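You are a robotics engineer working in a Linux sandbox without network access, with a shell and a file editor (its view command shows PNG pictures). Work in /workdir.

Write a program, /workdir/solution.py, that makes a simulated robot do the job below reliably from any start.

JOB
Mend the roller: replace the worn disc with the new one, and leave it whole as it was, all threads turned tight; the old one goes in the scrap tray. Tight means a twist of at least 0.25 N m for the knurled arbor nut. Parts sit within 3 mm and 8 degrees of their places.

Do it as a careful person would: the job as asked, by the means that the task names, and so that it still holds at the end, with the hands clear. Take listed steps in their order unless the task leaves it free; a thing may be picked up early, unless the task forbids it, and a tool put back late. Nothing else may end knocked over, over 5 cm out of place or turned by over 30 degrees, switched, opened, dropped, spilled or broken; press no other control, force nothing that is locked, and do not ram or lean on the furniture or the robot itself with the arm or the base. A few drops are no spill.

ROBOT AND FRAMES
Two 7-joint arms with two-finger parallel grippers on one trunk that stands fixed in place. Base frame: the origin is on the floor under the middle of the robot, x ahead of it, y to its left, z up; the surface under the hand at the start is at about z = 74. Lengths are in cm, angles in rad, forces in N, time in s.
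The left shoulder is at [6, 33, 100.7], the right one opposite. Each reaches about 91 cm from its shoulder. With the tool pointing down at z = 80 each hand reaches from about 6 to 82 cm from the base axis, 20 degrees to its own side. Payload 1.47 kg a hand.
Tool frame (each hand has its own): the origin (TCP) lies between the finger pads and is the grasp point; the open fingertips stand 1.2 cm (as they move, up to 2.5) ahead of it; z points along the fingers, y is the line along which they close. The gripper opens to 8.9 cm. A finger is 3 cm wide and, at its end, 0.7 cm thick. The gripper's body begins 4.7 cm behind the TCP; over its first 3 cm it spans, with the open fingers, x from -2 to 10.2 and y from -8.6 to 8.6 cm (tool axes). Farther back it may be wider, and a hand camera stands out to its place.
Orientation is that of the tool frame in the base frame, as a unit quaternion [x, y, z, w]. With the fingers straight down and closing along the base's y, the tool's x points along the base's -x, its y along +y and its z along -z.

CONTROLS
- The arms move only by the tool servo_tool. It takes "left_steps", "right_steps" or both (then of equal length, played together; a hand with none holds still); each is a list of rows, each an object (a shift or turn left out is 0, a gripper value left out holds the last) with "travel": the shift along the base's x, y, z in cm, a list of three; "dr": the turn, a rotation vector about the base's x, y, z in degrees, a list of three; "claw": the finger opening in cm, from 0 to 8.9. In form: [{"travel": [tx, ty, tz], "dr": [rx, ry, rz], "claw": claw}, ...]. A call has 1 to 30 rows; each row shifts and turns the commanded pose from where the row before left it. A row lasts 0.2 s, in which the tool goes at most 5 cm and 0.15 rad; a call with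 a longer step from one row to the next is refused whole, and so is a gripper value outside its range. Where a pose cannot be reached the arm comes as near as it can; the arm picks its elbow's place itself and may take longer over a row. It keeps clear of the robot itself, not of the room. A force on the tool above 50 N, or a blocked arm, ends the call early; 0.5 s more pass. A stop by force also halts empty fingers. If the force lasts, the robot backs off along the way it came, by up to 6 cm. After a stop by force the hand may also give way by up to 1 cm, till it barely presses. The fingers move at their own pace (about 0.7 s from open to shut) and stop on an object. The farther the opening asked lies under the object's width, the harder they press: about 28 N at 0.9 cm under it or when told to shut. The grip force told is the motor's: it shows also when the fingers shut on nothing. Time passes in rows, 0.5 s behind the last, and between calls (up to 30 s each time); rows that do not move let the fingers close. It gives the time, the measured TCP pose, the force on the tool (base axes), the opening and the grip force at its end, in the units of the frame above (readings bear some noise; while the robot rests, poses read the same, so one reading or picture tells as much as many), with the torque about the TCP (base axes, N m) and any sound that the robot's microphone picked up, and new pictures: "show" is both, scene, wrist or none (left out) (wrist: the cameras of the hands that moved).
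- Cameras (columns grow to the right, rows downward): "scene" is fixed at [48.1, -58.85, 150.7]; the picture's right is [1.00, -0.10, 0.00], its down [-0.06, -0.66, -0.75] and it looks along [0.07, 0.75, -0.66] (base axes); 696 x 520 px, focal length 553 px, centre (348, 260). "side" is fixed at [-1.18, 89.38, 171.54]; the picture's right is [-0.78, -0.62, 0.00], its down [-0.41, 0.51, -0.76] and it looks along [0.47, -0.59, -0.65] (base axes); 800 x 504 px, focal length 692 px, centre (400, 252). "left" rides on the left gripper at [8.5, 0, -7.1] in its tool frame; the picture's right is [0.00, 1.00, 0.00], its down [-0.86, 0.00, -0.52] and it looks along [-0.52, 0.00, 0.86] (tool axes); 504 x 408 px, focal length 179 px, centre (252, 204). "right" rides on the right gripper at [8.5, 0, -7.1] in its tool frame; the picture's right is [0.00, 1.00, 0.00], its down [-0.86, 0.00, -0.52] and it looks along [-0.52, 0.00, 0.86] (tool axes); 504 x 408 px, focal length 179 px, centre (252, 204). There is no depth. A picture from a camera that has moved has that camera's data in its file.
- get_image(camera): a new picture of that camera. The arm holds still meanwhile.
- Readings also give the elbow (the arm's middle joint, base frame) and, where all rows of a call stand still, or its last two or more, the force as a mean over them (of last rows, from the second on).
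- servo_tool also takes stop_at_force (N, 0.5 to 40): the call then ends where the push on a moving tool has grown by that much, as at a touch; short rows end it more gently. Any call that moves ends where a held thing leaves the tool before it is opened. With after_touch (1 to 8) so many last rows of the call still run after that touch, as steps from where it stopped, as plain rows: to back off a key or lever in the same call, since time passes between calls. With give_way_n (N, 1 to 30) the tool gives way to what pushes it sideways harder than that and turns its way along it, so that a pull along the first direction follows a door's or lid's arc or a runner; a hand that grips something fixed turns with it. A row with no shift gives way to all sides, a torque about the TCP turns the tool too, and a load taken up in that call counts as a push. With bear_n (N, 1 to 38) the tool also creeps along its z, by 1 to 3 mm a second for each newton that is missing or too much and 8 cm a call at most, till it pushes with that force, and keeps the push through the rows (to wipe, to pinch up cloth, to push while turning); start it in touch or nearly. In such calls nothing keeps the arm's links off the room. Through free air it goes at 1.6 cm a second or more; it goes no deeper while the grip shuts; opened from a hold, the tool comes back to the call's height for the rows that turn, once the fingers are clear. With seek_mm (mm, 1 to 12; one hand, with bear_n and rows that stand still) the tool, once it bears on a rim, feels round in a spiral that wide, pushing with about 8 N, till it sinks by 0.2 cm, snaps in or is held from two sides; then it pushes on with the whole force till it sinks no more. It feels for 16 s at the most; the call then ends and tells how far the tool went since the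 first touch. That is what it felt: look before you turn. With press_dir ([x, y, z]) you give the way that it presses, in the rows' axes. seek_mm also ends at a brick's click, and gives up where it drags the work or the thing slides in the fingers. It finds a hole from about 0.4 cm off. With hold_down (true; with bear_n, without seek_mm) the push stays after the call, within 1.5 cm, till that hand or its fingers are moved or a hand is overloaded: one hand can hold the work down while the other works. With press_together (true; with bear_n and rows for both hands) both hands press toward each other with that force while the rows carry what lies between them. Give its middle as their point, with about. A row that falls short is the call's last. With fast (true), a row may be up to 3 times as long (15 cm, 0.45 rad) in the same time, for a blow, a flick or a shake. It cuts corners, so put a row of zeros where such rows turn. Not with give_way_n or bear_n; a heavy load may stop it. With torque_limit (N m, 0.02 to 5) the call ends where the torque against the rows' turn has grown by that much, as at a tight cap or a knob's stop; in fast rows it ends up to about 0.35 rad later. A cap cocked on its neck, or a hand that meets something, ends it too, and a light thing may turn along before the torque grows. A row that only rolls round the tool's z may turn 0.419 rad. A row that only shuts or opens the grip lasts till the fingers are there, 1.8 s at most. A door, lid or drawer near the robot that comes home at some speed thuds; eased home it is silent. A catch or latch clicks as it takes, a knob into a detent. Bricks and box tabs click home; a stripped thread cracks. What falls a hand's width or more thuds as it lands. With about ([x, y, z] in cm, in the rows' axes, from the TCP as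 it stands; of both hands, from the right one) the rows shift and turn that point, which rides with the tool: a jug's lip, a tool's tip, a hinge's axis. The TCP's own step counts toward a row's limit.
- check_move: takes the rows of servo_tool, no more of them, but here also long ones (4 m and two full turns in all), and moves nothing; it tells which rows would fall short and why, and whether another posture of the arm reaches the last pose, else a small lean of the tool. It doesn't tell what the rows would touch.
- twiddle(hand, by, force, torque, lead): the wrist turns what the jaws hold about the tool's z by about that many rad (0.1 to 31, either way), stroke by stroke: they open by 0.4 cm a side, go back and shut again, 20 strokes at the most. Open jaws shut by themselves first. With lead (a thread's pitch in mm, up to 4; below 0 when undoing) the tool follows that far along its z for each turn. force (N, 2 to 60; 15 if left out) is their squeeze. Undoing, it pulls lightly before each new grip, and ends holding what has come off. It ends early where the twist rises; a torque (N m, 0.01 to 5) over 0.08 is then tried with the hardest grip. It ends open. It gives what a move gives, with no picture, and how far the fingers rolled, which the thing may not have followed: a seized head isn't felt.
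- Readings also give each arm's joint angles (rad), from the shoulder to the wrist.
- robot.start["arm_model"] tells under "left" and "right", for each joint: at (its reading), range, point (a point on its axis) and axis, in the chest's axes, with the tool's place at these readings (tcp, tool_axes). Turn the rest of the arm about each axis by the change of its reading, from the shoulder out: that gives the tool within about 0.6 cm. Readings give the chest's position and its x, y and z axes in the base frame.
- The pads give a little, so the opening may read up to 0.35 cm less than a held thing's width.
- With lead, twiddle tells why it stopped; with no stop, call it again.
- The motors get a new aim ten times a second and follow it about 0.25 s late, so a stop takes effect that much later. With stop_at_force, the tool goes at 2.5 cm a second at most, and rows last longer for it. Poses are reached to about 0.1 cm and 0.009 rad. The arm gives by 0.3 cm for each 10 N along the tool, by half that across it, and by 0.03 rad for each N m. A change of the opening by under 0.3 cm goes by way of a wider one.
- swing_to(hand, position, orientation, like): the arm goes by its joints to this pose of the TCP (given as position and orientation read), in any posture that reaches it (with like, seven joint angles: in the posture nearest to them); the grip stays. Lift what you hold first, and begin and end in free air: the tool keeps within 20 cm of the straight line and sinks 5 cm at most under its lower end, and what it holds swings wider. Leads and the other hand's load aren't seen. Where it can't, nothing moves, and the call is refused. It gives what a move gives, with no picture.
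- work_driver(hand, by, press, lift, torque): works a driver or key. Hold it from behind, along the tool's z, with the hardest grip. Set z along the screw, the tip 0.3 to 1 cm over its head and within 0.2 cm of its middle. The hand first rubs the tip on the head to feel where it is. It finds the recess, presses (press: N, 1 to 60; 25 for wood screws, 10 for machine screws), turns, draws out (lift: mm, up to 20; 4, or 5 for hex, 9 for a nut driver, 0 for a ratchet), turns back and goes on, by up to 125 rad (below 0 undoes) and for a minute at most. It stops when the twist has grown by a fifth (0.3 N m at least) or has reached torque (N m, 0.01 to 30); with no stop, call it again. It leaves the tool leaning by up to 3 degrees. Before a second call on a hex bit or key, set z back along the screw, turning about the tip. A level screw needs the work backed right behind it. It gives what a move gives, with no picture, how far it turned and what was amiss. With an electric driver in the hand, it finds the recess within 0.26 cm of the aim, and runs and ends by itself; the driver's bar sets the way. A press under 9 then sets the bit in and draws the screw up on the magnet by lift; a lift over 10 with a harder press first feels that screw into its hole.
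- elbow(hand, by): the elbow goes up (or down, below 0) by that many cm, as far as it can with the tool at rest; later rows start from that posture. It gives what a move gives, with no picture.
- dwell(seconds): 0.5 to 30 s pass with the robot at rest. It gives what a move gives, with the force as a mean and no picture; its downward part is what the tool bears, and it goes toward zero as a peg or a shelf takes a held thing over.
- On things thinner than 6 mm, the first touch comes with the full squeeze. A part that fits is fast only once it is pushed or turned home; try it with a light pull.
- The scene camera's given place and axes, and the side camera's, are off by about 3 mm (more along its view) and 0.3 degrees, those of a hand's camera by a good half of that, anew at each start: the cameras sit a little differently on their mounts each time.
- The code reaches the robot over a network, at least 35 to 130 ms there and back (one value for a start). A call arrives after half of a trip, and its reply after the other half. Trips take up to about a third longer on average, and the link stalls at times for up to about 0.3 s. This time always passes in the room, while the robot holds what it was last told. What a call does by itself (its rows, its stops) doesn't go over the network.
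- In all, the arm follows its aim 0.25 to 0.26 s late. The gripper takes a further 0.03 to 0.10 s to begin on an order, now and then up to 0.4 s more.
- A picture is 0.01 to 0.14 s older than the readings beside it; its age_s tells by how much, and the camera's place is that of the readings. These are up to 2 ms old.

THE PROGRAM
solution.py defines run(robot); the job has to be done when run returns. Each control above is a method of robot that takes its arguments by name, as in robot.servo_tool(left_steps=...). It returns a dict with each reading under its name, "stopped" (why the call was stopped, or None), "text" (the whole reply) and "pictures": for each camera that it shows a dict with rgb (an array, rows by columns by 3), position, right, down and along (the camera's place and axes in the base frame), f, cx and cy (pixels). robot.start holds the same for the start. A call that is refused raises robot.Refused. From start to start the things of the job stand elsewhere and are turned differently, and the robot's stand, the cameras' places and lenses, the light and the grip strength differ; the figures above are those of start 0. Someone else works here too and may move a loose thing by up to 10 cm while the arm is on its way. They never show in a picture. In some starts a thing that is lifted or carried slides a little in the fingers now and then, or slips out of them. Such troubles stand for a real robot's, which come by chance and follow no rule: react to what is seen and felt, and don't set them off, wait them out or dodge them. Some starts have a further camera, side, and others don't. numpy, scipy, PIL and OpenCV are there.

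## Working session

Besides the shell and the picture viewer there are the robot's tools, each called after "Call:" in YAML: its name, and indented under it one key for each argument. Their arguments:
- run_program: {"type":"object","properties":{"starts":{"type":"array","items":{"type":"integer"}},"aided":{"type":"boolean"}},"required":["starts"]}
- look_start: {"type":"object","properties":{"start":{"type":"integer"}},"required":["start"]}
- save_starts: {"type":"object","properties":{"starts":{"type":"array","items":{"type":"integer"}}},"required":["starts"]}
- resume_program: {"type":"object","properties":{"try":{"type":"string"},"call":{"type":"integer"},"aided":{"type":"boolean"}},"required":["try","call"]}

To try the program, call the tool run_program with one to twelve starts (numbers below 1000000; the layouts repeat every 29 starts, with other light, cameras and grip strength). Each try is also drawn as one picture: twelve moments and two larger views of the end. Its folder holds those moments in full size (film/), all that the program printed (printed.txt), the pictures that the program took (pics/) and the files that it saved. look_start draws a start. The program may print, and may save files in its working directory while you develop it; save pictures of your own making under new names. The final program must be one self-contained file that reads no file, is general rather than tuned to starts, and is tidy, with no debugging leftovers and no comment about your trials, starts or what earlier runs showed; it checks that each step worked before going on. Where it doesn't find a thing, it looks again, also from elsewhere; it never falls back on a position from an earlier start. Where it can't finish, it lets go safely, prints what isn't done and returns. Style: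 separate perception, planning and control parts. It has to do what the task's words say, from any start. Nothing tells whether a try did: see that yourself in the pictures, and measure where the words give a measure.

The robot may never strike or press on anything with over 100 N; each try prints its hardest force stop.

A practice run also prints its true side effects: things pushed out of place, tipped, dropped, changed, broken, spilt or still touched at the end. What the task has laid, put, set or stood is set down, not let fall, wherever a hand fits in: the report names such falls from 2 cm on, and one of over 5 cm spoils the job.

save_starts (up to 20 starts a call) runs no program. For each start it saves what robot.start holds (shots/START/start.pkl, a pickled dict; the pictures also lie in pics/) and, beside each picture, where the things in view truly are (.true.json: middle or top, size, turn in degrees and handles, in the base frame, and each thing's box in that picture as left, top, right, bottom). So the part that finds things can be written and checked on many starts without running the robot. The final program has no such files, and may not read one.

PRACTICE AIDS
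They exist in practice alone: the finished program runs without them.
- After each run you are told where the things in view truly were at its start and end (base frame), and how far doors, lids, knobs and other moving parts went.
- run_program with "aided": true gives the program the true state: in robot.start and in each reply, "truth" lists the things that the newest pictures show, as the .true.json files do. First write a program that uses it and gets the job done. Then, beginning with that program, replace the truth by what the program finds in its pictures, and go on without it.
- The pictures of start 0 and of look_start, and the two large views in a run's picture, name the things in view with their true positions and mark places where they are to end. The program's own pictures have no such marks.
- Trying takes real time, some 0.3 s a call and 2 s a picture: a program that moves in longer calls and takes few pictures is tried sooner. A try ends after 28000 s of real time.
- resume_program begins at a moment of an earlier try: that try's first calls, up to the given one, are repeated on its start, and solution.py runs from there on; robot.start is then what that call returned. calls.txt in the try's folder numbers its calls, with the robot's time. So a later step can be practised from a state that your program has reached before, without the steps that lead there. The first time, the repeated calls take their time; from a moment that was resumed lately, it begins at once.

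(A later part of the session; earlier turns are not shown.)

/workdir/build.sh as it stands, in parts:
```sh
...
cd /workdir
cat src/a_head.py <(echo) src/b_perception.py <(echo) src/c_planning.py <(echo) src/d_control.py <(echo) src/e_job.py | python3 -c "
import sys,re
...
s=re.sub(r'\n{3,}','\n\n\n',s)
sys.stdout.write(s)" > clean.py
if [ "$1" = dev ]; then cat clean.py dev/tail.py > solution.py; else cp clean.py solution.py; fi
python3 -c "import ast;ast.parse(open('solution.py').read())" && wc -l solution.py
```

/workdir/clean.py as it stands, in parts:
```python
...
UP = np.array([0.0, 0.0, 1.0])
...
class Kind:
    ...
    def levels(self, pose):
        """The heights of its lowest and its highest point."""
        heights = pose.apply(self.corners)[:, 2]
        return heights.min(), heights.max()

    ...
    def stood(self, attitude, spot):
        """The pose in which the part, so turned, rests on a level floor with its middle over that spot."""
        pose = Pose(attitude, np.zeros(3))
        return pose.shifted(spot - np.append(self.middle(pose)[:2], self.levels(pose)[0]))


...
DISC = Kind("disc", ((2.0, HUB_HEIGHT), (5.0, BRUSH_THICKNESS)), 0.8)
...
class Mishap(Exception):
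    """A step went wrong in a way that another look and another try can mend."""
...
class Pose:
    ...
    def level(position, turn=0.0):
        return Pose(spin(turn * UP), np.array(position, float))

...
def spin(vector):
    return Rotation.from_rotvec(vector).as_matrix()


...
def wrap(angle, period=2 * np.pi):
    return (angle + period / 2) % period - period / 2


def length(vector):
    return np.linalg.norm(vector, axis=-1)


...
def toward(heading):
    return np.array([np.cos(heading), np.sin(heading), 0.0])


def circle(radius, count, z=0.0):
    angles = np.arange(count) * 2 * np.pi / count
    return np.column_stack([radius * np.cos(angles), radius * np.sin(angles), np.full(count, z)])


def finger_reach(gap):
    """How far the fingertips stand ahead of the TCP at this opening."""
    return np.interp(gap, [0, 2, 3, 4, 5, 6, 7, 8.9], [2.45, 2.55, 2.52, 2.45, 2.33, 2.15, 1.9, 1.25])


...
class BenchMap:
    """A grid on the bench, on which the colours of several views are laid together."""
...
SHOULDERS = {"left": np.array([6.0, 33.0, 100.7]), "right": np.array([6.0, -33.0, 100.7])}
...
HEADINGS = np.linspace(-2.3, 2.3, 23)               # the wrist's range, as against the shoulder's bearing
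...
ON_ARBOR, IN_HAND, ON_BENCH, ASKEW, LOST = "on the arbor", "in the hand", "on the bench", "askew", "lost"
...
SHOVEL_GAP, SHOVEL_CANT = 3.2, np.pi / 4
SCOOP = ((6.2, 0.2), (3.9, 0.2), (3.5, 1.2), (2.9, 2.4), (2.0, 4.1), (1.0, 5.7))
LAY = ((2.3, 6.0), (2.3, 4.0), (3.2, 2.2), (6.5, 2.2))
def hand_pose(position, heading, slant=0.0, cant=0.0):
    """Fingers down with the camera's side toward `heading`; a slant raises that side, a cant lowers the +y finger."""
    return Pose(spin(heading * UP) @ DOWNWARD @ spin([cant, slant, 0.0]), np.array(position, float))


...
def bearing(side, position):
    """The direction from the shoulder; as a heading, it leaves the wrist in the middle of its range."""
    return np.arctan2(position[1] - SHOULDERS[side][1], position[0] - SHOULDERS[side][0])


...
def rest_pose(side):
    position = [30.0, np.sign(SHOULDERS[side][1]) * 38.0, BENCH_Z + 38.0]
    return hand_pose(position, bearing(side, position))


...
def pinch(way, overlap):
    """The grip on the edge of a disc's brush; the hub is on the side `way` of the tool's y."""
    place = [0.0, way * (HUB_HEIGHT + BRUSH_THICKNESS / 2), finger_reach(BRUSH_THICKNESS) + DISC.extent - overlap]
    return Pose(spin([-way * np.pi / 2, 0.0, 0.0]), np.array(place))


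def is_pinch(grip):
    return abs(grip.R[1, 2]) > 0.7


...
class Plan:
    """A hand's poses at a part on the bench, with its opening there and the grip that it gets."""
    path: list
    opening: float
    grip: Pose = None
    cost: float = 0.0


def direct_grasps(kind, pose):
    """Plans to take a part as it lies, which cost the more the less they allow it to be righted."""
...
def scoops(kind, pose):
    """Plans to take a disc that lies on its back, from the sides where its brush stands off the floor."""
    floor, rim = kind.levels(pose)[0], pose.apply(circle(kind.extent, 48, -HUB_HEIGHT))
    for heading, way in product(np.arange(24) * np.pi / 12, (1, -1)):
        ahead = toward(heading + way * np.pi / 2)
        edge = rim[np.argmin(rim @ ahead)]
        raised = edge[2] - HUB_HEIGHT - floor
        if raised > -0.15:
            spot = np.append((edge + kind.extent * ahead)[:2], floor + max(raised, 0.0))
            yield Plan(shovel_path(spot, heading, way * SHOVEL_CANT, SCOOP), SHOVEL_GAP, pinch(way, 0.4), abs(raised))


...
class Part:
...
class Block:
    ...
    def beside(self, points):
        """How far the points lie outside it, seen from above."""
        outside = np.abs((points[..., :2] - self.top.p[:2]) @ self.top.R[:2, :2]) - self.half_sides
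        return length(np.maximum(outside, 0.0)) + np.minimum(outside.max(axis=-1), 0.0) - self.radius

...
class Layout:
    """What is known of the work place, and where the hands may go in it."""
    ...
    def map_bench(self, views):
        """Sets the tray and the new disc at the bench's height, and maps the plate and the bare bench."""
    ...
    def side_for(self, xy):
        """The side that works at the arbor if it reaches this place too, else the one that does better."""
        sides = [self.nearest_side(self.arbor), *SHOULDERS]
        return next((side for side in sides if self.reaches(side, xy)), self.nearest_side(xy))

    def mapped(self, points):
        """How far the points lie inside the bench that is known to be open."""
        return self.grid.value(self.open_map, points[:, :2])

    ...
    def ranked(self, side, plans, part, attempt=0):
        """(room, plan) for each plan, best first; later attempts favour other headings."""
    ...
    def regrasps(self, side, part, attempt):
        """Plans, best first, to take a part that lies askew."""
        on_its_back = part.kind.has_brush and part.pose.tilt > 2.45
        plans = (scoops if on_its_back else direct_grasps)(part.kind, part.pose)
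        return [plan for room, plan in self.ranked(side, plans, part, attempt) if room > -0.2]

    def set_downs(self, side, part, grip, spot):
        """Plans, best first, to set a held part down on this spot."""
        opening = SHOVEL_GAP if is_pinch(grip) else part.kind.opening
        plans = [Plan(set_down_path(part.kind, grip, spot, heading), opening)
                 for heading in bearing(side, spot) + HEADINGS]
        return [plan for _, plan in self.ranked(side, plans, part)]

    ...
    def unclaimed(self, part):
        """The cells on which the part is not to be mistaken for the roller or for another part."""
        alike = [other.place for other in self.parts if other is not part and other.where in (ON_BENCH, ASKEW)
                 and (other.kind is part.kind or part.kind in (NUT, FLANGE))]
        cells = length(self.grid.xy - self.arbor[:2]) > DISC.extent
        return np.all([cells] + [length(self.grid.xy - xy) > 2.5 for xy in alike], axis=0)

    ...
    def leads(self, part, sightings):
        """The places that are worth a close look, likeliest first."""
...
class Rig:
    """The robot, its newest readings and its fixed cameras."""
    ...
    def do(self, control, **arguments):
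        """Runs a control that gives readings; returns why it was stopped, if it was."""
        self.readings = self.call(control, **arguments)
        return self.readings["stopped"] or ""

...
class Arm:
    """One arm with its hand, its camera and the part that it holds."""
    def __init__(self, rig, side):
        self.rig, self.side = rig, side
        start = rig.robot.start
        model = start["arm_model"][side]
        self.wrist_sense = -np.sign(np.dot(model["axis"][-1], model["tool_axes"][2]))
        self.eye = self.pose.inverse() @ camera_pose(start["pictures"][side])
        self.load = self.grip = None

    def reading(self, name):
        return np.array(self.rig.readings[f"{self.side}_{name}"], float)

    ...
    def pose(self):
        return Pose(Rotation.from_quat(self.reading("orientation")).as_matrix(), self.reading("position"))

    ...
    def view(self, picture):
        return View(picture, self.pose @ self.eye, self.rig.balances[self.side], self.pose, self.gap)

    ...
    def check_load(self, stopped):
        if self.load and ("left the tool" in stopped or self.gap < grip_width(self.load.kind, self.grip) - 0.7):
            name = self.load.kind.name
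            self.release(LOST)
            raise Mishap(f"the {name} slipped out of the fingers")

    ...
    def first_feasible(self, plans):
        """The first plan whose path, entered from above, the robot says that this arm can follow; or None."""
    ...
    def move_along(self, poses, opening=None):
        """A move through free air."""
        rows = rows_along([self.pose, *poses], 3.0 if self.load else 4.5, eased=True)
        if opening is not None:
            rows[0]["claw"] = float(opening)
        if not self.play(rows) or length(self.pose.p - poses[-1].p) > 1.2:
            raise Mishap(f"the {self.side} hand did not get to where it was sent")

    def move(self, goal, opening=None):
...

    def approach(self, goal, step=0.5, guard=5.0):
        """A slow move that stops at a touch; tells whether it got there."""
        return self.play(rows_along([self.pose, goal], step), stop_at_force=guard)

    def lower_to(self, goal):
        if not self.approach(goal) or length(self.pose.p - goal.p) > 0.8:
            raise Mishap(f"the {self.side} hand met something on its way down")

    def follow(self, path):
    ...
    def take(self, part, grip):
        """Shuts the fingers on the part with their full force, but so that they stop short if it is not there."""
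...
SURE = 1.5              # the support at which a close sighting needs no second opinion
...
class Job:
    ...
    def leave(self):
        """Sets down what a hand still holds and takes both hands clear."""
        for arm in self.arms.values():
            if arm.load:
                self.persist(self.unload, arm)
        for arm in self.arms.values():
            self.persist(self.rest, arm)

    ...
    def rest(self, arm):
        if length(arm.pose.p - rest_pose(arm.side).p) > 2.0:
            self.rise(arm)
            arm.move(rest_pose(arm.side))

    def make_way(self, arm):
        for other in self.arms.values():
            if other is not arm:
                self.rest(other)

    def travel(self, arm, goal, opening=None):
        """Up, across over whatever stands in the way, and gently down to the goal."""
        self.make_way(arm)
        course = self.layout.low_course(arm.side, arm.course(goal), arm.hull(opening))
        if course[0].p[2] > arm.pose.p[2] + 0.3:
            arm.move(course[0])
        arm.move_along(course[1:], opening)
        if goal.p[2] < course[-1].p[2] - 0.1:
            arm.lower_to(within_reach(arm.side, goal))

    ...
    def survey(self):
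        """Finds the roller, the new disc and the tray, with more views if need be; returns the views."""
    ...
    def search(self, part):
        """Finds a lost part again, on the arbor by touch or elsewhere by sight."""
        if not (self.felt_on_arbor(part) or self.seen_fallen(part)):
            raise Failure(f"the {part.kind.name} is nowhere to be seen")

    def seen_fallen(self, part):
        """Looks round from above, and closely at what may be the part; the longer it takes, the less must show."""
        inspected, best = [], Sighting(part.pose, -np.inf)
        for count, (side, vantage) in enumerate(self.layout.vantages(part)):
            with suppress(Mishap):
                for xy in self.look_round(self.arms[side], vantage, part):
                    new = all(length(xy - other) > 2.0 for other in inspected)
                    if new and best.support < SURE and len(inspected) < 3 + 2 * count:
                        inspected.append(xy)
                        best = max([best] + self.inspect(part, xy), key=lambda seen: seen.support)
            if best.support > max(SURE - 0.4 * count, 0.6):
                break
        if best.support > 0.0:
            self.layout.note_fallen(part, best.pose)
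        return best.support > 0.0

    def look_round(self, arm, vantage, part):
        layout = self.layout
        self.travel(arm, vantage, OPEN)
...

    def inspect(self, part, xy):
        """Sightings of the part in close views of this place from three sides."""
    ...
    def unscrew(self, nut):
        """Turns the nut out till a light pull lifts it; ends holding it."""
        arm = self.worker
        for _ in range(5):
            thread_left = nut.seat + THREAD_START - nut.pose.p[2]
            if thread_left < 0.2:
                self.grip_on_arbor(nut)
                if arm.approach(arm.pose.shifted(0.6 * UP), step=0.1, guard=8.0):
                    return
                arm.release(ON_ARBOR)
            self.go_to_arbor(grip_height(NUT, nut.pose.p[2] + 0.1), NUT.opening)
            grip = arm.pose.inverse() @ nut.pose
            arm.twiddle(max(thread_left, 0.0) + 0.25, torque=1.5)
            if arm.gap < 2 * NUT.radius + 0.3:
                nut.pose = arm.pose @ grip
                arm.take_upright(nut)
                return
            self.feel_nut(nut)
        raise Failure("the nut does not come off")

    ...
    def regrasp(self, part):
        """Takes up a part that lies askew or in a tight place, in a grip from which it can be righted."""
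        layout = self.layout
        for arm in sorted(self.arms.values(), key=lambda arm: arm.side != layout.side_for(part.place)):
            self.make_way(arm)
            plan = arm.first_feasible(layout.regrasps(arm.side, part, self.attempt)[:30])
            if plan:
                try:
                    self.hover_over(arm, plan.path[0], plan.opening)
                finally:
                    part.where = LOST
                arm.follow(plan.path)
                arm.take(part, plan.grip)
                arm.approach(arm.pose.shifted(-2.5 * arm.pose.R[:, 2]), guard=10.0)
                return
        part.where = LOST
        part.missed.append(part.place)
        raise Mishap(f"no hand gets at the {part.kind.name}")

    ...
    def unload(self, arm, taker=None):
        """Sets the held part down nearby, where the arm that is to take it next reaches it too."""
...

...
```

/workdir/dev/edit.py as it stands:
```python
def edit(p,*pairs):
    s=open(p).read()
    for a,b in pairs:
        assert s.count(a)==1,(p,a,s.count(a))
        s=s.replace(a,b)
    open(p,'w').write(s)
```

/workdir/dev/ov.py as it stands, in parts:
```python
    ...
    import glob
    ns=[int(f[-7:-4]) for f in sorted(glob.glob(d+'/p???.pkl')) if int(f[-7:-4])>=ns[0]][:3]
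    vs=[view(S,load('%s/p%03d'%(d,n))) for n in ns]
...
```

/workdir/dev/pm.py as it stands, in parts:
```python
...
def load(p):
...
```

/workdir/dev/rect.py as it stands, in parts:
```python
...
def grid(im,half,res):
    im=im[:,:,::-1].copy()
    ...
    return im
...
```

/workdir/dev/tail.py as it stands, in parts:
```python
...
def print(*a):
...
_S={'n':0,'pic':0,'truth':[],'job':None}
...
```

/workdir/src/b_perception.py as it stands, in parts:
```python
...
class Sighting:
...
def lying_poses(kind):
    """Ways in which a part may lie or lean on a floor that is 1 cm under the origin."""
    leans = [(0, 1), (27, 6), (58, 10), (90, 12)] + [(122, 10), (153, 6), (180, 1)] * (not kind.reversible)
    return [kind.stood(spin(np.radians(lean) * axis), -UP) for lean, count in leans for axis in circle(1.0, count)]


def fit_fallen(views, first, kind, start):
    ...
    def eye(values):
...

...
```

```bash
cd /workdir && grep -h "plate" runs/023_start{4,5,16}/log.txt; cat > dev/t_lean.py <<'E'
import sys,time; sys.path[:0]=['.','dev']
from clean import *
d=lambda a:int(round(np.degrees(a)))
def mk(stack,A=(51.5,23,92.95)):
    L=Layout(np.array(A),Pose.level([A[0]-5,A[1]-23,74.35]),[])
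    L.grid=BenchMap(L.bench); L.open_map=np.full(L.grid.xy.shape[:2],20.); L.plate=Pose.level([*A[:2],L.bench+1.5],0.)
    return L
for seat in (89.95,86.75):
  for tilt,dist in ((114,6.75),(72,7.4),(90,7.0),(128,7.5),(50,8.3)):
    for az in (215,180,270,90,45,0):
        L=mk(seat); out=toward(np.radians(az))
        R=spin(np.radians(tilt)*np.cross(UP,out)) if tilt<=90 else spin(-np.radians(tilt)*np.cross(UP,out))
        p=Part(DISC,DISC.stood(R,np.append(L.arbor[:2]+dist*out[:2],L.bench)),ASKEW,seat); L.parts.append(p)
        r=L.ranked('left',list(direct_grasps(DISC,p.pose)),p)
        best=max(r,key=lambda e:e[0]); ok=[e for e in r if e[0]>-0.2]
        f=lambda e:'room %.1f lean %d off %d pinch %d'%(e[0],180-d(e[1].path[0].tilt),d(wrap(e[1].path[0].turn-bearing('left',e[1].path[0].p))),is_pinch(e[1].grip))
        print(seat,tilt,az,len(r),len(ok),'roomiest',f(best),'| first',ok and f(ok[0]))
E
python3 dev/t_lean.py
```

```text
     plate 5.4
     plate 4.5
     plate 7.1
89.95 114 215 10 0 roomiest room -1.5 lean 50 off -56 pinch 1 | first []
89.95 114 180 10 0 roomiest room -1.5 lean 50 off -63 pinch 1 | first []
89.95 114 270 10 0 roomiest room -1.5 lean 50 off 43 pinch 1 | first []
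89.95 114 90 10 0 roomiest room -1.5 lean 50 off -14 pinch 1 | first []
89.95 114 45 10 0 roomiest room -1.5 lean 50 off 116 pinch 1 | first []
89.95 114 0 10 0 roomiest room -1.5 lean 50 off -50 pinch 1 | first []
89.95 72 215 46 34 roomiest room 2.7 lean 52 off 90 pinch 0 | first room 2.6 lean 27 off -121 pinch 0
89.95 72 180 46 36 roomiest room 3.1 lean 38 off -163 pinch 0 | first room 2.9 lean 50 off 17 pinch 0
89.95 72 270 46 27 roomiest room 2.1 lean 27 off -65 pinch 0 | first room 2.1 lean 27 off -65 pinch 0
89.95 72 90 46 36 roomiest room 3.1 lean 38 off 88 pinch 0 | first room 2.9 lean 49 off 87 pinch 0
89.95 72 45 46 36 roomiest room 3.1 lean 38 off 47 pinch 0 | first room 3.1 lean 38 off 47 pinch 0
89.95 72 0 46 36 roomiest room 3.1 lean 38 off 10 pinch 0 | first room 2.8 lean 27 off 10 pinch 0
89.95 90 215 19 8 roomiest room 2.3 lean 40 off -107 pinch 0 | first room 1.7 lean 34 off -121 pinch 0
89.95 90 180 19 9 roomiest room 2.8 lean 34 off -164 pinch 0 | first room 2.5 lean 56 off 17 pinch 0
89.95 90 270 19 9 roomiest room 1.2 lean 40 off -50 pinch 0 | first room 1.2 lean 40 off -50 pinch 0
89.95 90 90 19 9 roomiest room 2.8 lean 34 off 88 pinch 0 | first room 2.8 lean 34 off 88 pinch 0
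89.95 90 45 19 9 roomiest room 2.8 lean 34 off 47 pinch 0 | first room 2.8 lean 34 off 47 pinch 0
89.95 90 0 19 9 roomiest room 2.8 lean 34 off 10 pinch 0 | first room 2.8 lean 34 off 10 pinch 0
89.95 128 215 10 0 roomiest room -1.5 lean 56 off -66 pinch 1 | first []
89.95 128 180 10 0 roomiest room -1.5 lean 56 off -53 pinch 1 | first []
89.95 128 270 10 0 roomiest room -1.5 lean 56 off 163 pinch 1 | first []
89.95 128 90 10 0 roomiest room -1.5 lean 56 off 157 pinch 1 | first []
89.95 128 45 10 0 roomiest room -1.5 lean 56 off -1 pinch 1 | first []
89.95 128 0 10 0 roomiest room -1.5 lean 56 off -40 pinch 1 | first []
89.95 50 215 192 172 roomiest room 2.9 lean 27 off -120 pinch 0 | first room 2.2 lean 50 off 61 pinch 0
89.95 50 180 192 177 roomiest room 3.6 lean 39 off -163 pinch 0 | first room 3.1 lean 50 off 17 pinch 0
89.95 50 270 192 145 roomiest room 2.4 lean 50 off 115 pinch 0 | first room 2.3 lean 50 off 116 pinch 0
89.95 50 90 192 177 roomiest room 3.6 lean 39 off 87 pinch 0 | first room 3.1 lean 50 off 87 pinch 0
89.95 50 45 192 177 roomiest room 2.9 lean 27 off 47 pinch 0 | first room 2.9 lean 27 off 47 pinch 0
89.95 50 0 192 177 roomiest room 3.6 lean 39 off 10 pinch 0 | first room 2.9 lean 27 off 10 pinch 0
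86.75 114 215 10 0 roomiest room -1.5 lean 50 off -56 pinch 1 | first []
86.75 114 180 10 0 roomiest room -1.5 lean 50 off -63 pinch 1 | first []
86.75 114 270 10 0 roomiest room -1.5 lean 50 off 43 pinch 1 | first []
86.75 114 90 10 0 roomiest room -1.5 lean 50 off -14 pinch 1 | first []
86.75 114 45 10 0 roomiest room -1.5 lean 50 off 116 pinch 1 | first []
86.75 114 0 10 0 roomiest room -1.5 lean 50 off -50 pinch 1 | first []
86.75 72 215 46 34 roomiest room 3.0 lean 16 off -122 pinch 0 | first room 3.0 lean 16 off -122 pinch 0
86.75 72 180 46 36 roomiest room 3.1 lean 38 off -163 pinch 0 | first room 2.9 lean 50 off 17 pinch 0
86.75 72 270 46 27 roomiest room 3.0 lean 16 off -66 pinch 0 | first room 3.0 lean 16 off -66 pinch 0
86.75 72 90 46 36 roomiest room 3.1 lean 38 off 88 pinch 0 | first room 3.0 lean 16 off 89 pinch 0
86.75 72 45 46 36 roomiest room 3.1 lean 38 off 47 pinch 0 | first room 3.0 lean 16 off 48 pinch 0
86.75 72 0 46 36 roomiest room 3.1 lean 38 off 10 pinch 0 | first room 3.0 lean 16 off 10 pinch 0
86.75 90 215 19 8 roomiest room 2.3 lean 40 off -107 pinch 0 | first room 1.7 lean 34 off -121 pinch 0
86.75 90 180 19 9 roomiest room 2.8 lean 34 off -164 pinch 0 | first room 2.5 lean 56 off 17 pinch 0
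86.75 90 270 19 9 roomiest room 1.2 lean 40 off -50 pinch 0 | first room 1.2 lean 40 off -50 pinch 0
86.75 90 90 19 9 roomiest room 2.8 lean 34 off 88 pinch 0 | first room 2.8 lean 34 off 88 pinch 0
86.75 90 45 19 9 roomiest room 2.8 lean 34 off 47 pinch 0 | first room 2.8 lean 34 off 47 pinch 0
86.75 90 0 19 9 roomiest room 2.8 lean 34 off 10 pinch 0 | first room 2.8 lean 34 off 10 pinch 0
86.75 128 215 10 0 roomiest room -1.5 lean 56 off -66 pinch 1 | first []
86.75 128 180 10 0 roomiest room -1.5 lean 56 off -53 pinch 1 | first []
86.75 128 270 10 0 roomiest room -1.5 lean 56 off 163 pinch 1 | first []
86.75 128 90 10 0 roomiest room -1.5 lean 56 off 157 pinch 1 | first []
86.75 128 45 10 0 roomiest room -1.5 lean 56 off -1 pinch 1 | first []
86.75 128 0 10 0 roomiest room -1.5 lean 56 off -40 pinch 1 | first []
86.75 50 215 192 177 roomiest room 3.2 lean 16 off -121 pinch 0 | first room 2.2 lean 50 off 61 pinch 0
86.75 50 180 192 182 roomiest room 3.7 lean 27 off -163 pinch 0 | first room 3.1 lean 50 off 17 pinch 0
86.75 50 270 192 150 roomiest room 2.6 lean 5 off -66 pinch 0 | first room 2.6 lean 5 off -66 pinch 0
86.75 50 90 192 182 roomiest room 3.7 lean 27 off 87 pinch 0 | first room 3.1 lean 50 off 87 pinch 0
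86.75 50 45 192 182 roomiest room 3.2 lean 16 off 47 pinch 0 | first room 2.9 lean 27 off 47 pinch 0
86.75 50 0 192 182 roomiest room 3.7 lean 27 off 10 pinch 0 | first room 3.5 lean 27 off 10 pinch 0
```

```bash
cd /workdir && cat dev/t_open.py | head -24; python3 - <<'E'
import pickle,numpy as np
st=pickle.load(open('shots/0/start.pkl','rb')); m=st['arm_model']['left']
print(list(st)); print({k:np.round(v,2).tolist() for k,v in m.items()})
E
grep -n "arbor \[" runs/023_start{0,4,5,7}/log.txt | cut -c1-250 | tail -22; grep -n "put_down\|tray 4\|tray 3" runs/023_start{0,4,5,7}/log.txt | cut -c1-150
```

```text
import sys,glob,pickle,numpy as np,cv2
sys.path[:0]=['.','dev']
from pm import load
from t_reg import view
import clean as S
from col import truth
class R:
    class Refused(Exception): pass
def layout(run):
    s=int(run.split('start')[1]); r=R(); r.start=pickle.load(open(f'shots/{s}/start.pkl','rb')); th=truth(s)
    j=S.Job(r); views=j.survey(); L=j.layout; L.arbor=np.array([*th['worn disc']['centre'][:2],93.]); sp=L.parts[0]
    fs=sorted(glob.glob(run+'/p0*.pkl'))[:5]
    around=[view(S,load(f[:-4])) for f in fs]
    return j,L,views,around
if __name__=='__main__':
    ims=[]
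    for run in sorted(glob.glob('runs/015_*'))+sorted(glob.glob('runs/014_*')):
        j,L,views,around=layout(run); sp=L.parts[0]
        L.open_map=S.open_bench(L.grid,views+around,[(L.arbor[:2],10.5),(sp.pose.p[:2],7),(L.tray.p[:2],14)])
        im=cv2.applyColorMap(np.clip(L.open_map*10+60*(L.open_map>0),0,220).astype(np.uint8),cv2.COLORMAP_BONE)
        P=lambda xy:tuple(map(int,((np.array(xy[:2])-L.grid.corner)*2)[::-1]))
        cv2.circle(im,P(L.arbor),12,(0,255,0)); cv2.circle(im,P(L.tray.p),16,(0,0,255))
        for y in (33,-33): cv2.circle(im,P([6,y]),140,(0,200,200))
        im=im[::-1,::-1].copy(); cv2.putText(im,run[14:]+' %d'%len(views),(3,14),0,.5,(0,0,255)); ims.append(np.pad(im,((2,2),(2,2),(0,0)),constant_values=255))
['stopped', 'text', 't', 'left_position', 'left_orientation', 'left_force', 'left_ft_torque', 'left_finger_gap', 'left_gripper_force', 'left_joint angles', 'left_elbow', 'right_position', 'right_orientation', 'right_force', 'right_ft_torque', 'right_finger_gap', 'right_gripper_force', 'right_joint angles', 'right_elbow', 'chest position', 'chest axes', 'pictures', 'arm_model']
runs/023_start0/log.txt:230:     arbor [61.482, 13.009, 92.964] [[61.504, 12.992], [61.456, 13.009], [61.482, 13.025], [61.47, 13.052], [61.49, 13.009]] [-0.5, 0.1, 0.3, -0.3] eye [8.389, -0.175, -7.359]
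runs/023_start4/log.txt:3:     arbor [50.5, 23.5, 93.0] [] [] eye [8.55, -0.08, -7.08]
runs/023_start4/log.txt:58:     arbor [51.483, 23.019, 92.944] [[51.483, 23.019]] [] eye [8.417, 0.12, -7.198]
runs/023_start4/log.txt:74:     arbor [51.483, 23.019, 92.944] [[51.483, 23.019]] [] eye [8.417, 0.12, -7.198]
runs/023_start4/log.txt:96:     arbor [51.469, 23.004, 92.944] [[51.483, 23.019], [51.455, 22.988]] [-0.3] eye [8.417, 0.12, -7.198]
runs/023_start4/log.txt:123:     arbor [51.46, 23.019, 92.944] [[51.483, 23.019], [51.455, 22.988], [51.46, 23.048]] [-0.3, -0.2] eye [8.417, 0.12, -7.198]
runs/023_start5/log.txt:3:     arbor [61.0, 14.0, 93.0] [] [] eye [8.47, 0.01, -7.08]
runs/023_start5/log.txt:58:     arbor [61.482, 12.999, 92.964] [[61.482, 12.999]] [] eye [8.508, 0.069, -7.027]
runs/023_start5/log.txt:86:     arbor [61.482, 12.999, 92.964] [[61.482, 12.999]] [] eye [8.508, 0.069, -7.027]
runs/023_start5/log.txt:158:     arbor [61.468, 13.025, 92.964] [[61.482, 12.999], [61.455, 13.052]] [-0.4] eye [8.508, 0.069, -7.027]
runs/023_start5/log.txt:183:     arbor [61.455, 13.023, 92.964] [[61.482, 12.999], [61.455, 13.052], [61.423, 13.023]] [-0.4, 0.0] eye [8.508, 0.069, -7.027]
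runs/023_start5/log.txt:208:     arbor [61.448, 13.019, 92.964] [[61.482, 12.999], [61.455, 13.052], [61.423, 13.023], [61.44, 13.014]] [-0.4, 0.0, -0.9] eye [8.508, 0.069, -7.027]
runs/023_start5/log.txt:237:     arbor [61.441, 13.014, 92.964] [[61.482, 12.999], [61.455, 13.052], [61.423, 13.023], [61.44, 13.014], [61.441, 13.004]] [-0.4, 0.0, -0.9, -1.3] eye [8.508, 0.069, -7.027]
runs/023_start7/log.txt:3:     arbor [56.0, 8.0, 93.0] [] [] eye [8.524, -0.06, -7.073]
runs/023_start7/log.txt:58:     arbor [56.497, 8.02, 92.964] [[56.497, 8.02]] [] eye [8.391, 0.001, -6.979]
runs/023_start7/log.txt:84:     arbor [56.497, 8.02, 92.964] [[56.497, 8.02]] [] eye [8.391, 0.001, -6.979]
runs/023_start7/log.txt:163:     arbor [56.476, 8.029, 92.964] [[56.497, 8.02], [56.455, 8.037]] [-0.5] eye [8.391, 0.001, -6.979]
runs/023_start7/log.txt:177:     found on the arbor [56.48, 8.03, 90.44] 0  TRUE [56.5, 8.0, 90.5] tilt 0
runs/023_start7/log.txt:189:     arbor [56.455, 8.037, 92.964] [[56.497, 8.02], [56.455, 8.037], [56.45, 8.07]] [-0.5, -0.2] eye [8.391, 0.001, -6.979]
runs/023_start7/log.txt:215:     arbor [56.457, 8.053, 92.964] [[56.497, 8.02], [56.455, 8.037], [56.45, 8.07], [56.459, 8.068]] [-0.5, -0.2, 0.2] eye [8.391, 0.001, -6.979]
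runs/023_start7/log.txt:265:     arbor [56.455, 8.064, 92.964] [[56.497, 8.02], [56.455, 8.037], [56.45, 8.07], [56.459, 8.068], [56.455, 8.064]] [-0.5, -0.2, 0.2, -0.2] eye [8.391, 0.001, -6.979]
runs/023_start7/log.txt:293:     arbor [56.457, 8.05, 92.964] [[56.497, 8.02], [56.455, 8.037], [56.45, 8.07], [56.459, 8.068], [56.455, 8.064], [56.492, 8.014]] [-0.5, -0.2, 0.2, -0.2, -0.1] eye [8.391, 0.001, -6.979]
runs/023_start0/log.txt:2:     tray 4 ([57.5, -12.0, 74.4], 4) [([57.7, -12.0, 74.4], 4.0)]
runs/023_start0/log.txt:83:>> put_down left [45.5, 11.0, 73.96]
runs/023_start0/log.txt:133:>> put_down left [45.5, 13.0, 73.96]
runs/023_start0/log.txt:155:>> put_down left [48.5, 3.5, 73.96]
runs/023_start0/log.txt:180:>> put_down left [48.0, 22.5, 73.96]
runs/023_start0/log.txt:203:>> put_down left [60.5, 29.0, 73.96]
runs/023_start4/log.txt:2:     tray 4 ([46.0, 0.0, 74.4], 64) [([46.0, 0.2, 74.4], 64.0)]
runs/023_start4/log.txt:75:>> put_down left [35.5, 20.5, 73.94]
runs/023_start4/log.txt:97:>> put_down left [35.5, 32.5, 73.94]
runs/023_start4/log.txt:124:>> put_down left [35.0, 12.0, 73.94]
runs/023_start5/log.txt:2:     tray 4 ([62.0, -12.0, 74.4], 28) [([62.5, -12.0, 74.4], 28.0)]
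runs/023_start5/log.txt:87:>> put_down left [59.5, 29.0, 73.96]
runs/023_start5/log.txt:136:>> put_down left [56.0, 28.5, 73.96]
runs/023_start5/log.txt:159:>> put_down left [45.5, 11.0, 73.96]
runs/023_start5/log.txt:184:>> put_down left [50.0, 1.0, 73.96]
runs/023_start5/log.txt:209:>> put_down left [60.5, 39.5, 73.96]
runs/023_start5/log.txt:248:>> put_down left [61.67, -11.34, 74.36]
runs/023_start7/log.txt:2:     tray 4 ([74.0, -10.5, 74.4], 84) [([73.3, -10.0, 74.4], 82.0)]
runs/023_start7/log.txt:85:>> put_down left [40.5, 6.0, 73.96]
runs/023_start7/log.txt:164:>> put_down left [40.5, 6.0, 73.96]
runs/023_start7/log.txt:190:>> put_down left [40.5, 6.0, 73.96]
runs/023_start7/log.txt:216:>> put_down left [51.5, -8.5, 73.96]
runs/023_start7/log.txt:266:>> put_down left [41.5, 19.0, 73.96]
runs/023_start7/log.txt:294:>> put_down left [37.5, -6.5, 73.96]
runs/023_start7/log.txt:342:>> put_down left [37.5, -6.0, 73.96]Traceback (most recent call last):
  File "<stdin>", line 3, in <module>
    return _wrapfunc(a, 'round', decimals=decimals, out=out)
    return _wrapit(obj, method, *args, **kwds)
    result = getattr(arr, method)(*args, **kwds)
numpy._core._exceptions._UFuncOutputCastingError: Cannot cast ufunc 'multiply' output from dtype('float64') to dtype('bool') with casting rule 'same_kind'
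```

```bash
cd /workdir && python3 - <<'E'
import sys; sys.path.insert(0,'dev')
from edit import edit
edit('src/b_perception.py',
('''    leans = [(0, 1), (27, 6), (58, 10), (90, 12)] + [(122, 10), (153, 6), (180, 1)] * (not kind.reversible)
''','''    leans = [(0, 1), (27, 6), (58, 10), (90, 12)] + [(122, 10), (153, 6), (180, 1)] * (not kind.reversible)
    if kind.has_brush:
        leans = [(0, 1), (15, 6), (35, 12), (72, 24), (90, 18), (112, 24), (140, 10), (162, 6), (180, 1)]
'''))
edit('src/c_planning.py',
("SCOOP = ((6.2, 0.2), (3.9, 0.2), (3.5, 1.2), (2.9, 2.4), (2.0, 4.1), (1.0, 5.7))",
 "SCOOP = ((6.2, 0.6), (3.9, 0.6), (3.5, 1.4), (2.9, 2.6), (2.0, 4.2), (0.9, 5.8), (-0.5, 6.9), (-1.3, 6.5))"),
("SHOVEL_GAP, pinch(way, 0.4), abs(raised))","SHOVEL_GAP, pinch(way, 1.0), abs(raised))"),
('''    """A hand's poses at a part on the bench, with its opening there and the grip that it gets."""''','''    """A hand's poses at a part on the bench, with its opening there and the grip, if any, that it gets."""'''),
('''    def set_downs(self, side, part, grip, spot):''','''    def nudges(self, side, part, attempt):
        """Plans, best first, to push a part toward a freer place with the shut fingers."""
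        kind, blocks, plans = part.kind, self.blocks(part), []
        lowest, highest = kind.levels(part.pose)
        middle = np.append(part.place, max(lowest + 0.4, (lowest + highest) / 2 - 1.0) + finger_reach(0.0))
        for way, aside in product(circle(1.0, 16), (0.0, 1.2, -1.2)):
            line = middle + aside * np.cross(UP, way) + np.linspace(-kind.extent - 3.0, 2.0, 4)[:, None] * way
            goal = middle + (kind.extent + 3.0) * way
            freedom = min(block.beside(goal) for block in blocks) - kind.extent
            if freedom > -3.0 and self.mapped(np.vstack([line, goal])).min() > 1.5:
                plans += [Plan([hand_pose(point, heading) for point in line], 0.0, cost=abs(aside) - min(freedom, 2.0))
                          for heading in bearing(side, middle) + HEADINGS[::2]]
        return [plan for room, plan in self.ranked(side, plans, part, attempt) if room > 0.1]

    def set_downs(self, side, part, grip, spot):'''),
("length(self.grid.xy - xy) > 2.5 for xy in alike]","length(self.grid.xy - xy) > max(part.kind.extent, 2.5) for xy in alike]"),
)
edit('src/d_control.py',
("        self.load = self.grip = None\n","        self.first_posture = [*self.reading(\"joint angles\")[:-1], 0.0]\n        self.load = self.grip = None\n        self.hindered = False\n"),
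("> 1.2:\n            raise Mishap(f\"the {self.side} hand did not get","> 1.2:\n            self.hindered = True\n            raise Mishap(f\"the {self.side} hand did not get"),
("> 0.8:\n            raise Mishap(f\"the {self.side} hand met something on its way down","> 0.8:\n            self.hindered = True\n            raise Mishap(f\"the {self.side} hand met something on its way down"),
("    def approach(self, goal, step=0.5, guard=5.0):",'''    def unwind(self, goal):
        """Swings by the joints to the goal, in a posture like the first one; needs free air all round."""
        self.hindered = False
        self.check_load(self.rig.do("swing_to", hand=self.side, position=goal.p.tolist(), like=self.first_posture,
                                    orientation=Rotation.from_matrix(goal.R).as_quat().tolist()))

    def approach(self, goal, step=0.5, guard=5.0):'''))
edit('src/e_job.py',
('''        self.make_way(arm)
        course = self.layout.low_course''','''        self.make_way(arm)
        if arm.hindered:
            if arm.pose.p[2] < rest_pose(arm.side).p[2] - 5.0:
                self.rest(arm)
            arm.unwind(rest_pose(arm.side))
        course = self.layout.low_course'''),
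('''                for xy in self.look_round(self.arms[side], vantage, part):
                    new = all(length(xy - other) > 2.0 for other in inspected)
                    if new and best.support < SURE and len(inspected) < 3 + 2 * count:
                        inspected.append(xy)
                        best = max([best] + self.inspect(part, xy), key=lambda seen: seen.support)
''','''                leads = self.look_round(self.arms[side], vantage, part)
                while leads and best.support < SURE and len(inspected) < 3 + 2 * count:
                    xy = leads.pop(0)
                    if all(length(xy - other) > 2.0 for other in inspected):
                        inspected.append(xy)
                        best = max([best] + self.inspect(part, xy), key=lambda seen: seen.support)
                        if best.support > 0.0:
                            leads.insert(0, part.kind.middle(best.pose)[:2])
'''),
('''        for _ in range(5):
            if part.where == LOST:
                self.search(part)
            if part.where == ASKEW:
                self.regrasp(part)
            if part.where != IN_HAND:
                return
            self.unload(next(arm for arm in self.arms.values() if arm.load is part))
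''','''        for _ in range(15):
            if part.where == LOST:
                self.search(part)
            elif part.where == ASKEW:
                self.regrasp(part)
            elif part.where == IN_HAND:
                self.unload(next(arm for arm in self.arms.values() if arm.load is part))
            else:
                return
'''),
('''        """Takes up a part that lies askew or in a tight place, in a grip from which it can be righted."""
        layout = self.layout
        for arm in sorted(self.arms.values(), key=lambda arm: arm.side != layout.side_for(part.place)):
            self.make_way(arm)
            plan = arm.first_feasible(layout.regrasps(arm.side, part, self.attempt)[:30])
''','''        """Takes up a part that lies askew or in a tight place so that it can be righted, or else nudges it."""
        layout = self.layout
        arms = sorted(self.arms.values(), key=lambda arm: arm.side != layout.side_for(part.place))
        for planner, arm in product((layout.regrasps, layout.nudges), arms):
            self.make_way(arm)
            plan = arm.first_feasible(planner(arm.side, part, self.attempt)[:30])
'''),
("                arm.take(part, plan.grip)\n","                if plan.grip:\n                    arm.take(part, plan.grip)\n"),
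)
E
./build.sh; cat >> dev/t_lean.py <<'E'
        if not ok:
            t0=time.time(); n=L.nudges('left',p,0); print('      nudges',len(n),n and ((n[0].path[0].p-L.arbor).round(1),(n[0].path[-1].p-L.arbor).round(1),d(n[0].path[0].turn),round(n[0].cost,1)),round(time.time()-t0,1))
E
python3 dev/t_lean.py | grep -A1 "first \[\]" | head -30
cat > dev/mkresume.py <<'E'
"""mkresume.py RUN 'script' : solution.py that rebuilds the job's state of a logged run and runs the script"""
import sys,glob,re,pickle,base64,zlib,numpy as np
sys.path[:0]=['.','dev']
from pm import load
from t_reg import view
import clean as S
run,call,script=sys.argv[1],int(sys.argv[2]),sys.argv[3]
class R:
    class Refused(Exception): pass
s=int(run.split('start')[1]); r=R(); r.start=pickle.load(open(f'shots/{s}/start.pkl','rb'))
j=S.Job(r); views=j.survey(); L=j.layout
log=open(run+'/log.txt').read(); log=log[:log.index('\n#%d '%call)]
m=re.findall(r'     arbor (\[.*?\]) (\[.*?\]\]|\[\]) (\[.*?\]) eye',log)[-1]
L.arbor=np.array(eval(m[0])); fs=sorted(glob.glob(run+'/p???.pkl'))
L.map_bench(views+[view(S,load(f[:-4])) for f in fs[1:7]])
eyes={k:(a.eye.R,a.eye.p) for k,a in j.arms.items()}
for f in fs:
    d=load(f[:-4])
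    if int(f[-7:-4])<=call and 'eye' in d: eyes[d['cam']]=d['eye']
st=dict(eyes=eyes,bal=j.rig.balances,arbor=L.arbor,axis=eval(m[1]),hexa=np.radians(eval(m[2])).tolist(),plate=(L.plate.R,L.plate.p),tray=(L.tray.R,L.tray.p),
        open=L.open_map.astype(np.float16),sense={k:a.wrist_sense for k,a in j.arms.items()},post={k:a.first_posture for k,a in j.arms.items()},worker=j.worker.side)
blob=base64.b85encode(zlib.compress(pickle.dumps(st))).decode()
open('solution.py','w').write(open('clean.py').read()+open('dev/tail.py').read()+'''
import base64,zlib
def _run(robot):
    st=_pk.loads(zlib.decompress(base64.b85decode(%r)))
    job=Job.__new__(Job); _S['job']=job; rig=job.rig=Rig.__new__(Rig); rig.robot,rig.readings,rig.balances=robot,robot.start,st['bal']
    job.arms={}; job.attempt=0; job.undone=[]
    for k in SHOULDERS:
        a=job.arms[k]=Arm.__new__(Arm); a.rig,a.side,a.wrist_sense,a.eye,a.first_posture,a.load,a.grip,a.hindered=rig,k,st['sense'][k],Pose(*st['eyes'][k]),st['post'][k],None,None,False
    rig.do('dwell',seconds=0.5); job.worker=job.arms[st['worker']]
    L=job.layout=Layout(st['arbor'],Pose(*st['tray']),[],Pose(*st['plate']),None,st['open'].astype(float),[],[np.array(a) for a in st['axis']],st['hexa']); L.grid=BenchMap(L.bench)
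    T=L.arbor[2]
    def P(kind,x,y,seat=None,where=ON_BENCH):
        p=Part(kind,Pose.level([x,y,L.bench+kind.height]),where,None if seat is None else T-seat); L.parts.append(p); return p
    try:
'''%blob+''.join('        '+l+'\n' for l in script.split(';;'))+'''    except Failure as f: print('FAIL',f)
    job.leave()
''')
E
python3 dev/mkresume.py runs/023_start7 236 "P(DISC,58.4,25.6);P(NUT,63.1,-5.1,0);P(FLANGE,40.3,6.1,2);P(DISC,52.2,-5.8,3);P(SPACER,41.7,19,5.2);w=P(WORN,37.5,-4.8,6.2,LOST);L.tray=Pose(L.tray.R,np.array([73.9,-10.1,L.tray.p[2]]));;job.persist(job.scrap,w)"
```

```text
1968 solution.py
89.95 114 215 10 0 roomiest room -1.5 lean 50 off -56 pinch 1 | first []
      nudges 0 [] 2.0
89.95 114 180 10 0 roomiest room -1.5 lean 50 off -63 pinch 1 | first []
      nudges 0 [] 1.1
89.95 114 270 10 0 roomiest room -1.5 lean 50 off 43 pinch 1 | first []
      nudges 0 [] 0.5
89.95 114 90 10 0 roomiest room -1.5 lean 50 off -14 pinch 1 | first []
      nudges 0 [] 1.4
89.95 114 45 10 0 roomiest room -1.5 lean 50 off 116 pinch 1 | first []
      nudges 0 [] 1.9
89.95 114 0 10 0 roomiest room -1.5 lean 50 off -50 pinch 1 | first []
      nudges 0 [] 1.4
--
89.95 128 215 10 0 roomiest room -1.5 lean 56 off -66 pinch 1 | first []
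      nudges 0 [] 1.9
89.95 128 180 10 0 roomiest room -1.5 lean 56 off -53 pinch 1 | first []
      nudges 0 [] 1.8
89.95 128 270 10 0 roomiest room -1.5 lean 56 off 163 pinch 1 | first []
      nudges 0 [] 1.0
89.95 128 90 10 0 roomiest room -1.5 lean 56 off 157 pinch 1 | first []
      nudges 0 [] 1.8
89.95 128 45 10 0 roomiest room -1.5 lean 56 off -1 pinch 1 | first []
      nudges 0 [] 2.4
89.95 128 0 10 0 roomiest room -1.5 lean 56 off -40 pinch 1 | first []
      nudges 0 [] 2.0
--
86.75 114 215 10 0 roomiest room -1.5 lean 50 off -56 pinch 1 | first []
      nudges 0 [] 1.8
86.75 114 180 10 0 roomiest room -1.5 lean 50 off -63 pinch 1 | first []
      nudges 0 [] 1.3
```

Call:
resume_program:
  try: "023_start7"
  call: 236
  aided: true

```text
start 7: the program ran to its end; ended at 831 s after 73 calls; force stops 0; side effects: br disc was dropped, not set down; br nut was dropped, not set down; br worn was dropped, not set down; picture: runs/024_start7/film.png
truly, at the start (base frame, cm): disc middle [56.5, 8.0, 79.3], turned -90.0 degrees; disc middle [56.5, 8.0, 82.5], turned -90.0 degrees; disc middle [58.4, 25.6, 75.1], turned 153.0 degrees; disc middle [56.5, 8.0, 88.9], turned -90.0 degrees; roller flange middle [56.5, 8.0, 90.5], turned -90.0 degrees; knurled arbor nut middle [56.5, 8.0, 92.0], turned -90.0 degrees; worn disc middle [56.5, 8.0, 85.7], turned -90.0 degrees; scrap top [73.3, -10.0, 74.4], turned -98.0 degrees
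truly, at the end (base frame, cm): disc middle [56.5, 8.0, 79.3], turned -90.0 degrees; disc middle [56.5, 8.0, 82.5], turned -90.0 degrees; spacer middle [56.5, 8.0, 84.1], turned -90.0 degrees; disc middle [58.4, 25.6, 75.1], turned 153.0 degrees; spacer middle [41.6, 18.9, 74.5], turned -61.0 degrees; disc middle [55.1, -4.4, 76.3], turned -81.0 degrees; roller flange middle [40.4, 5.9, 74.5], turned -102.0 degrees; knurled arbor nut middle [50.5, -7.1, 75.0], turned 109.0 degrees; worn disc middle [73.4, -10.3, 75.5], turned -162.0 degrees; scrap top [73.3, -10.0, 74.4], turned -98.0 degrees
```

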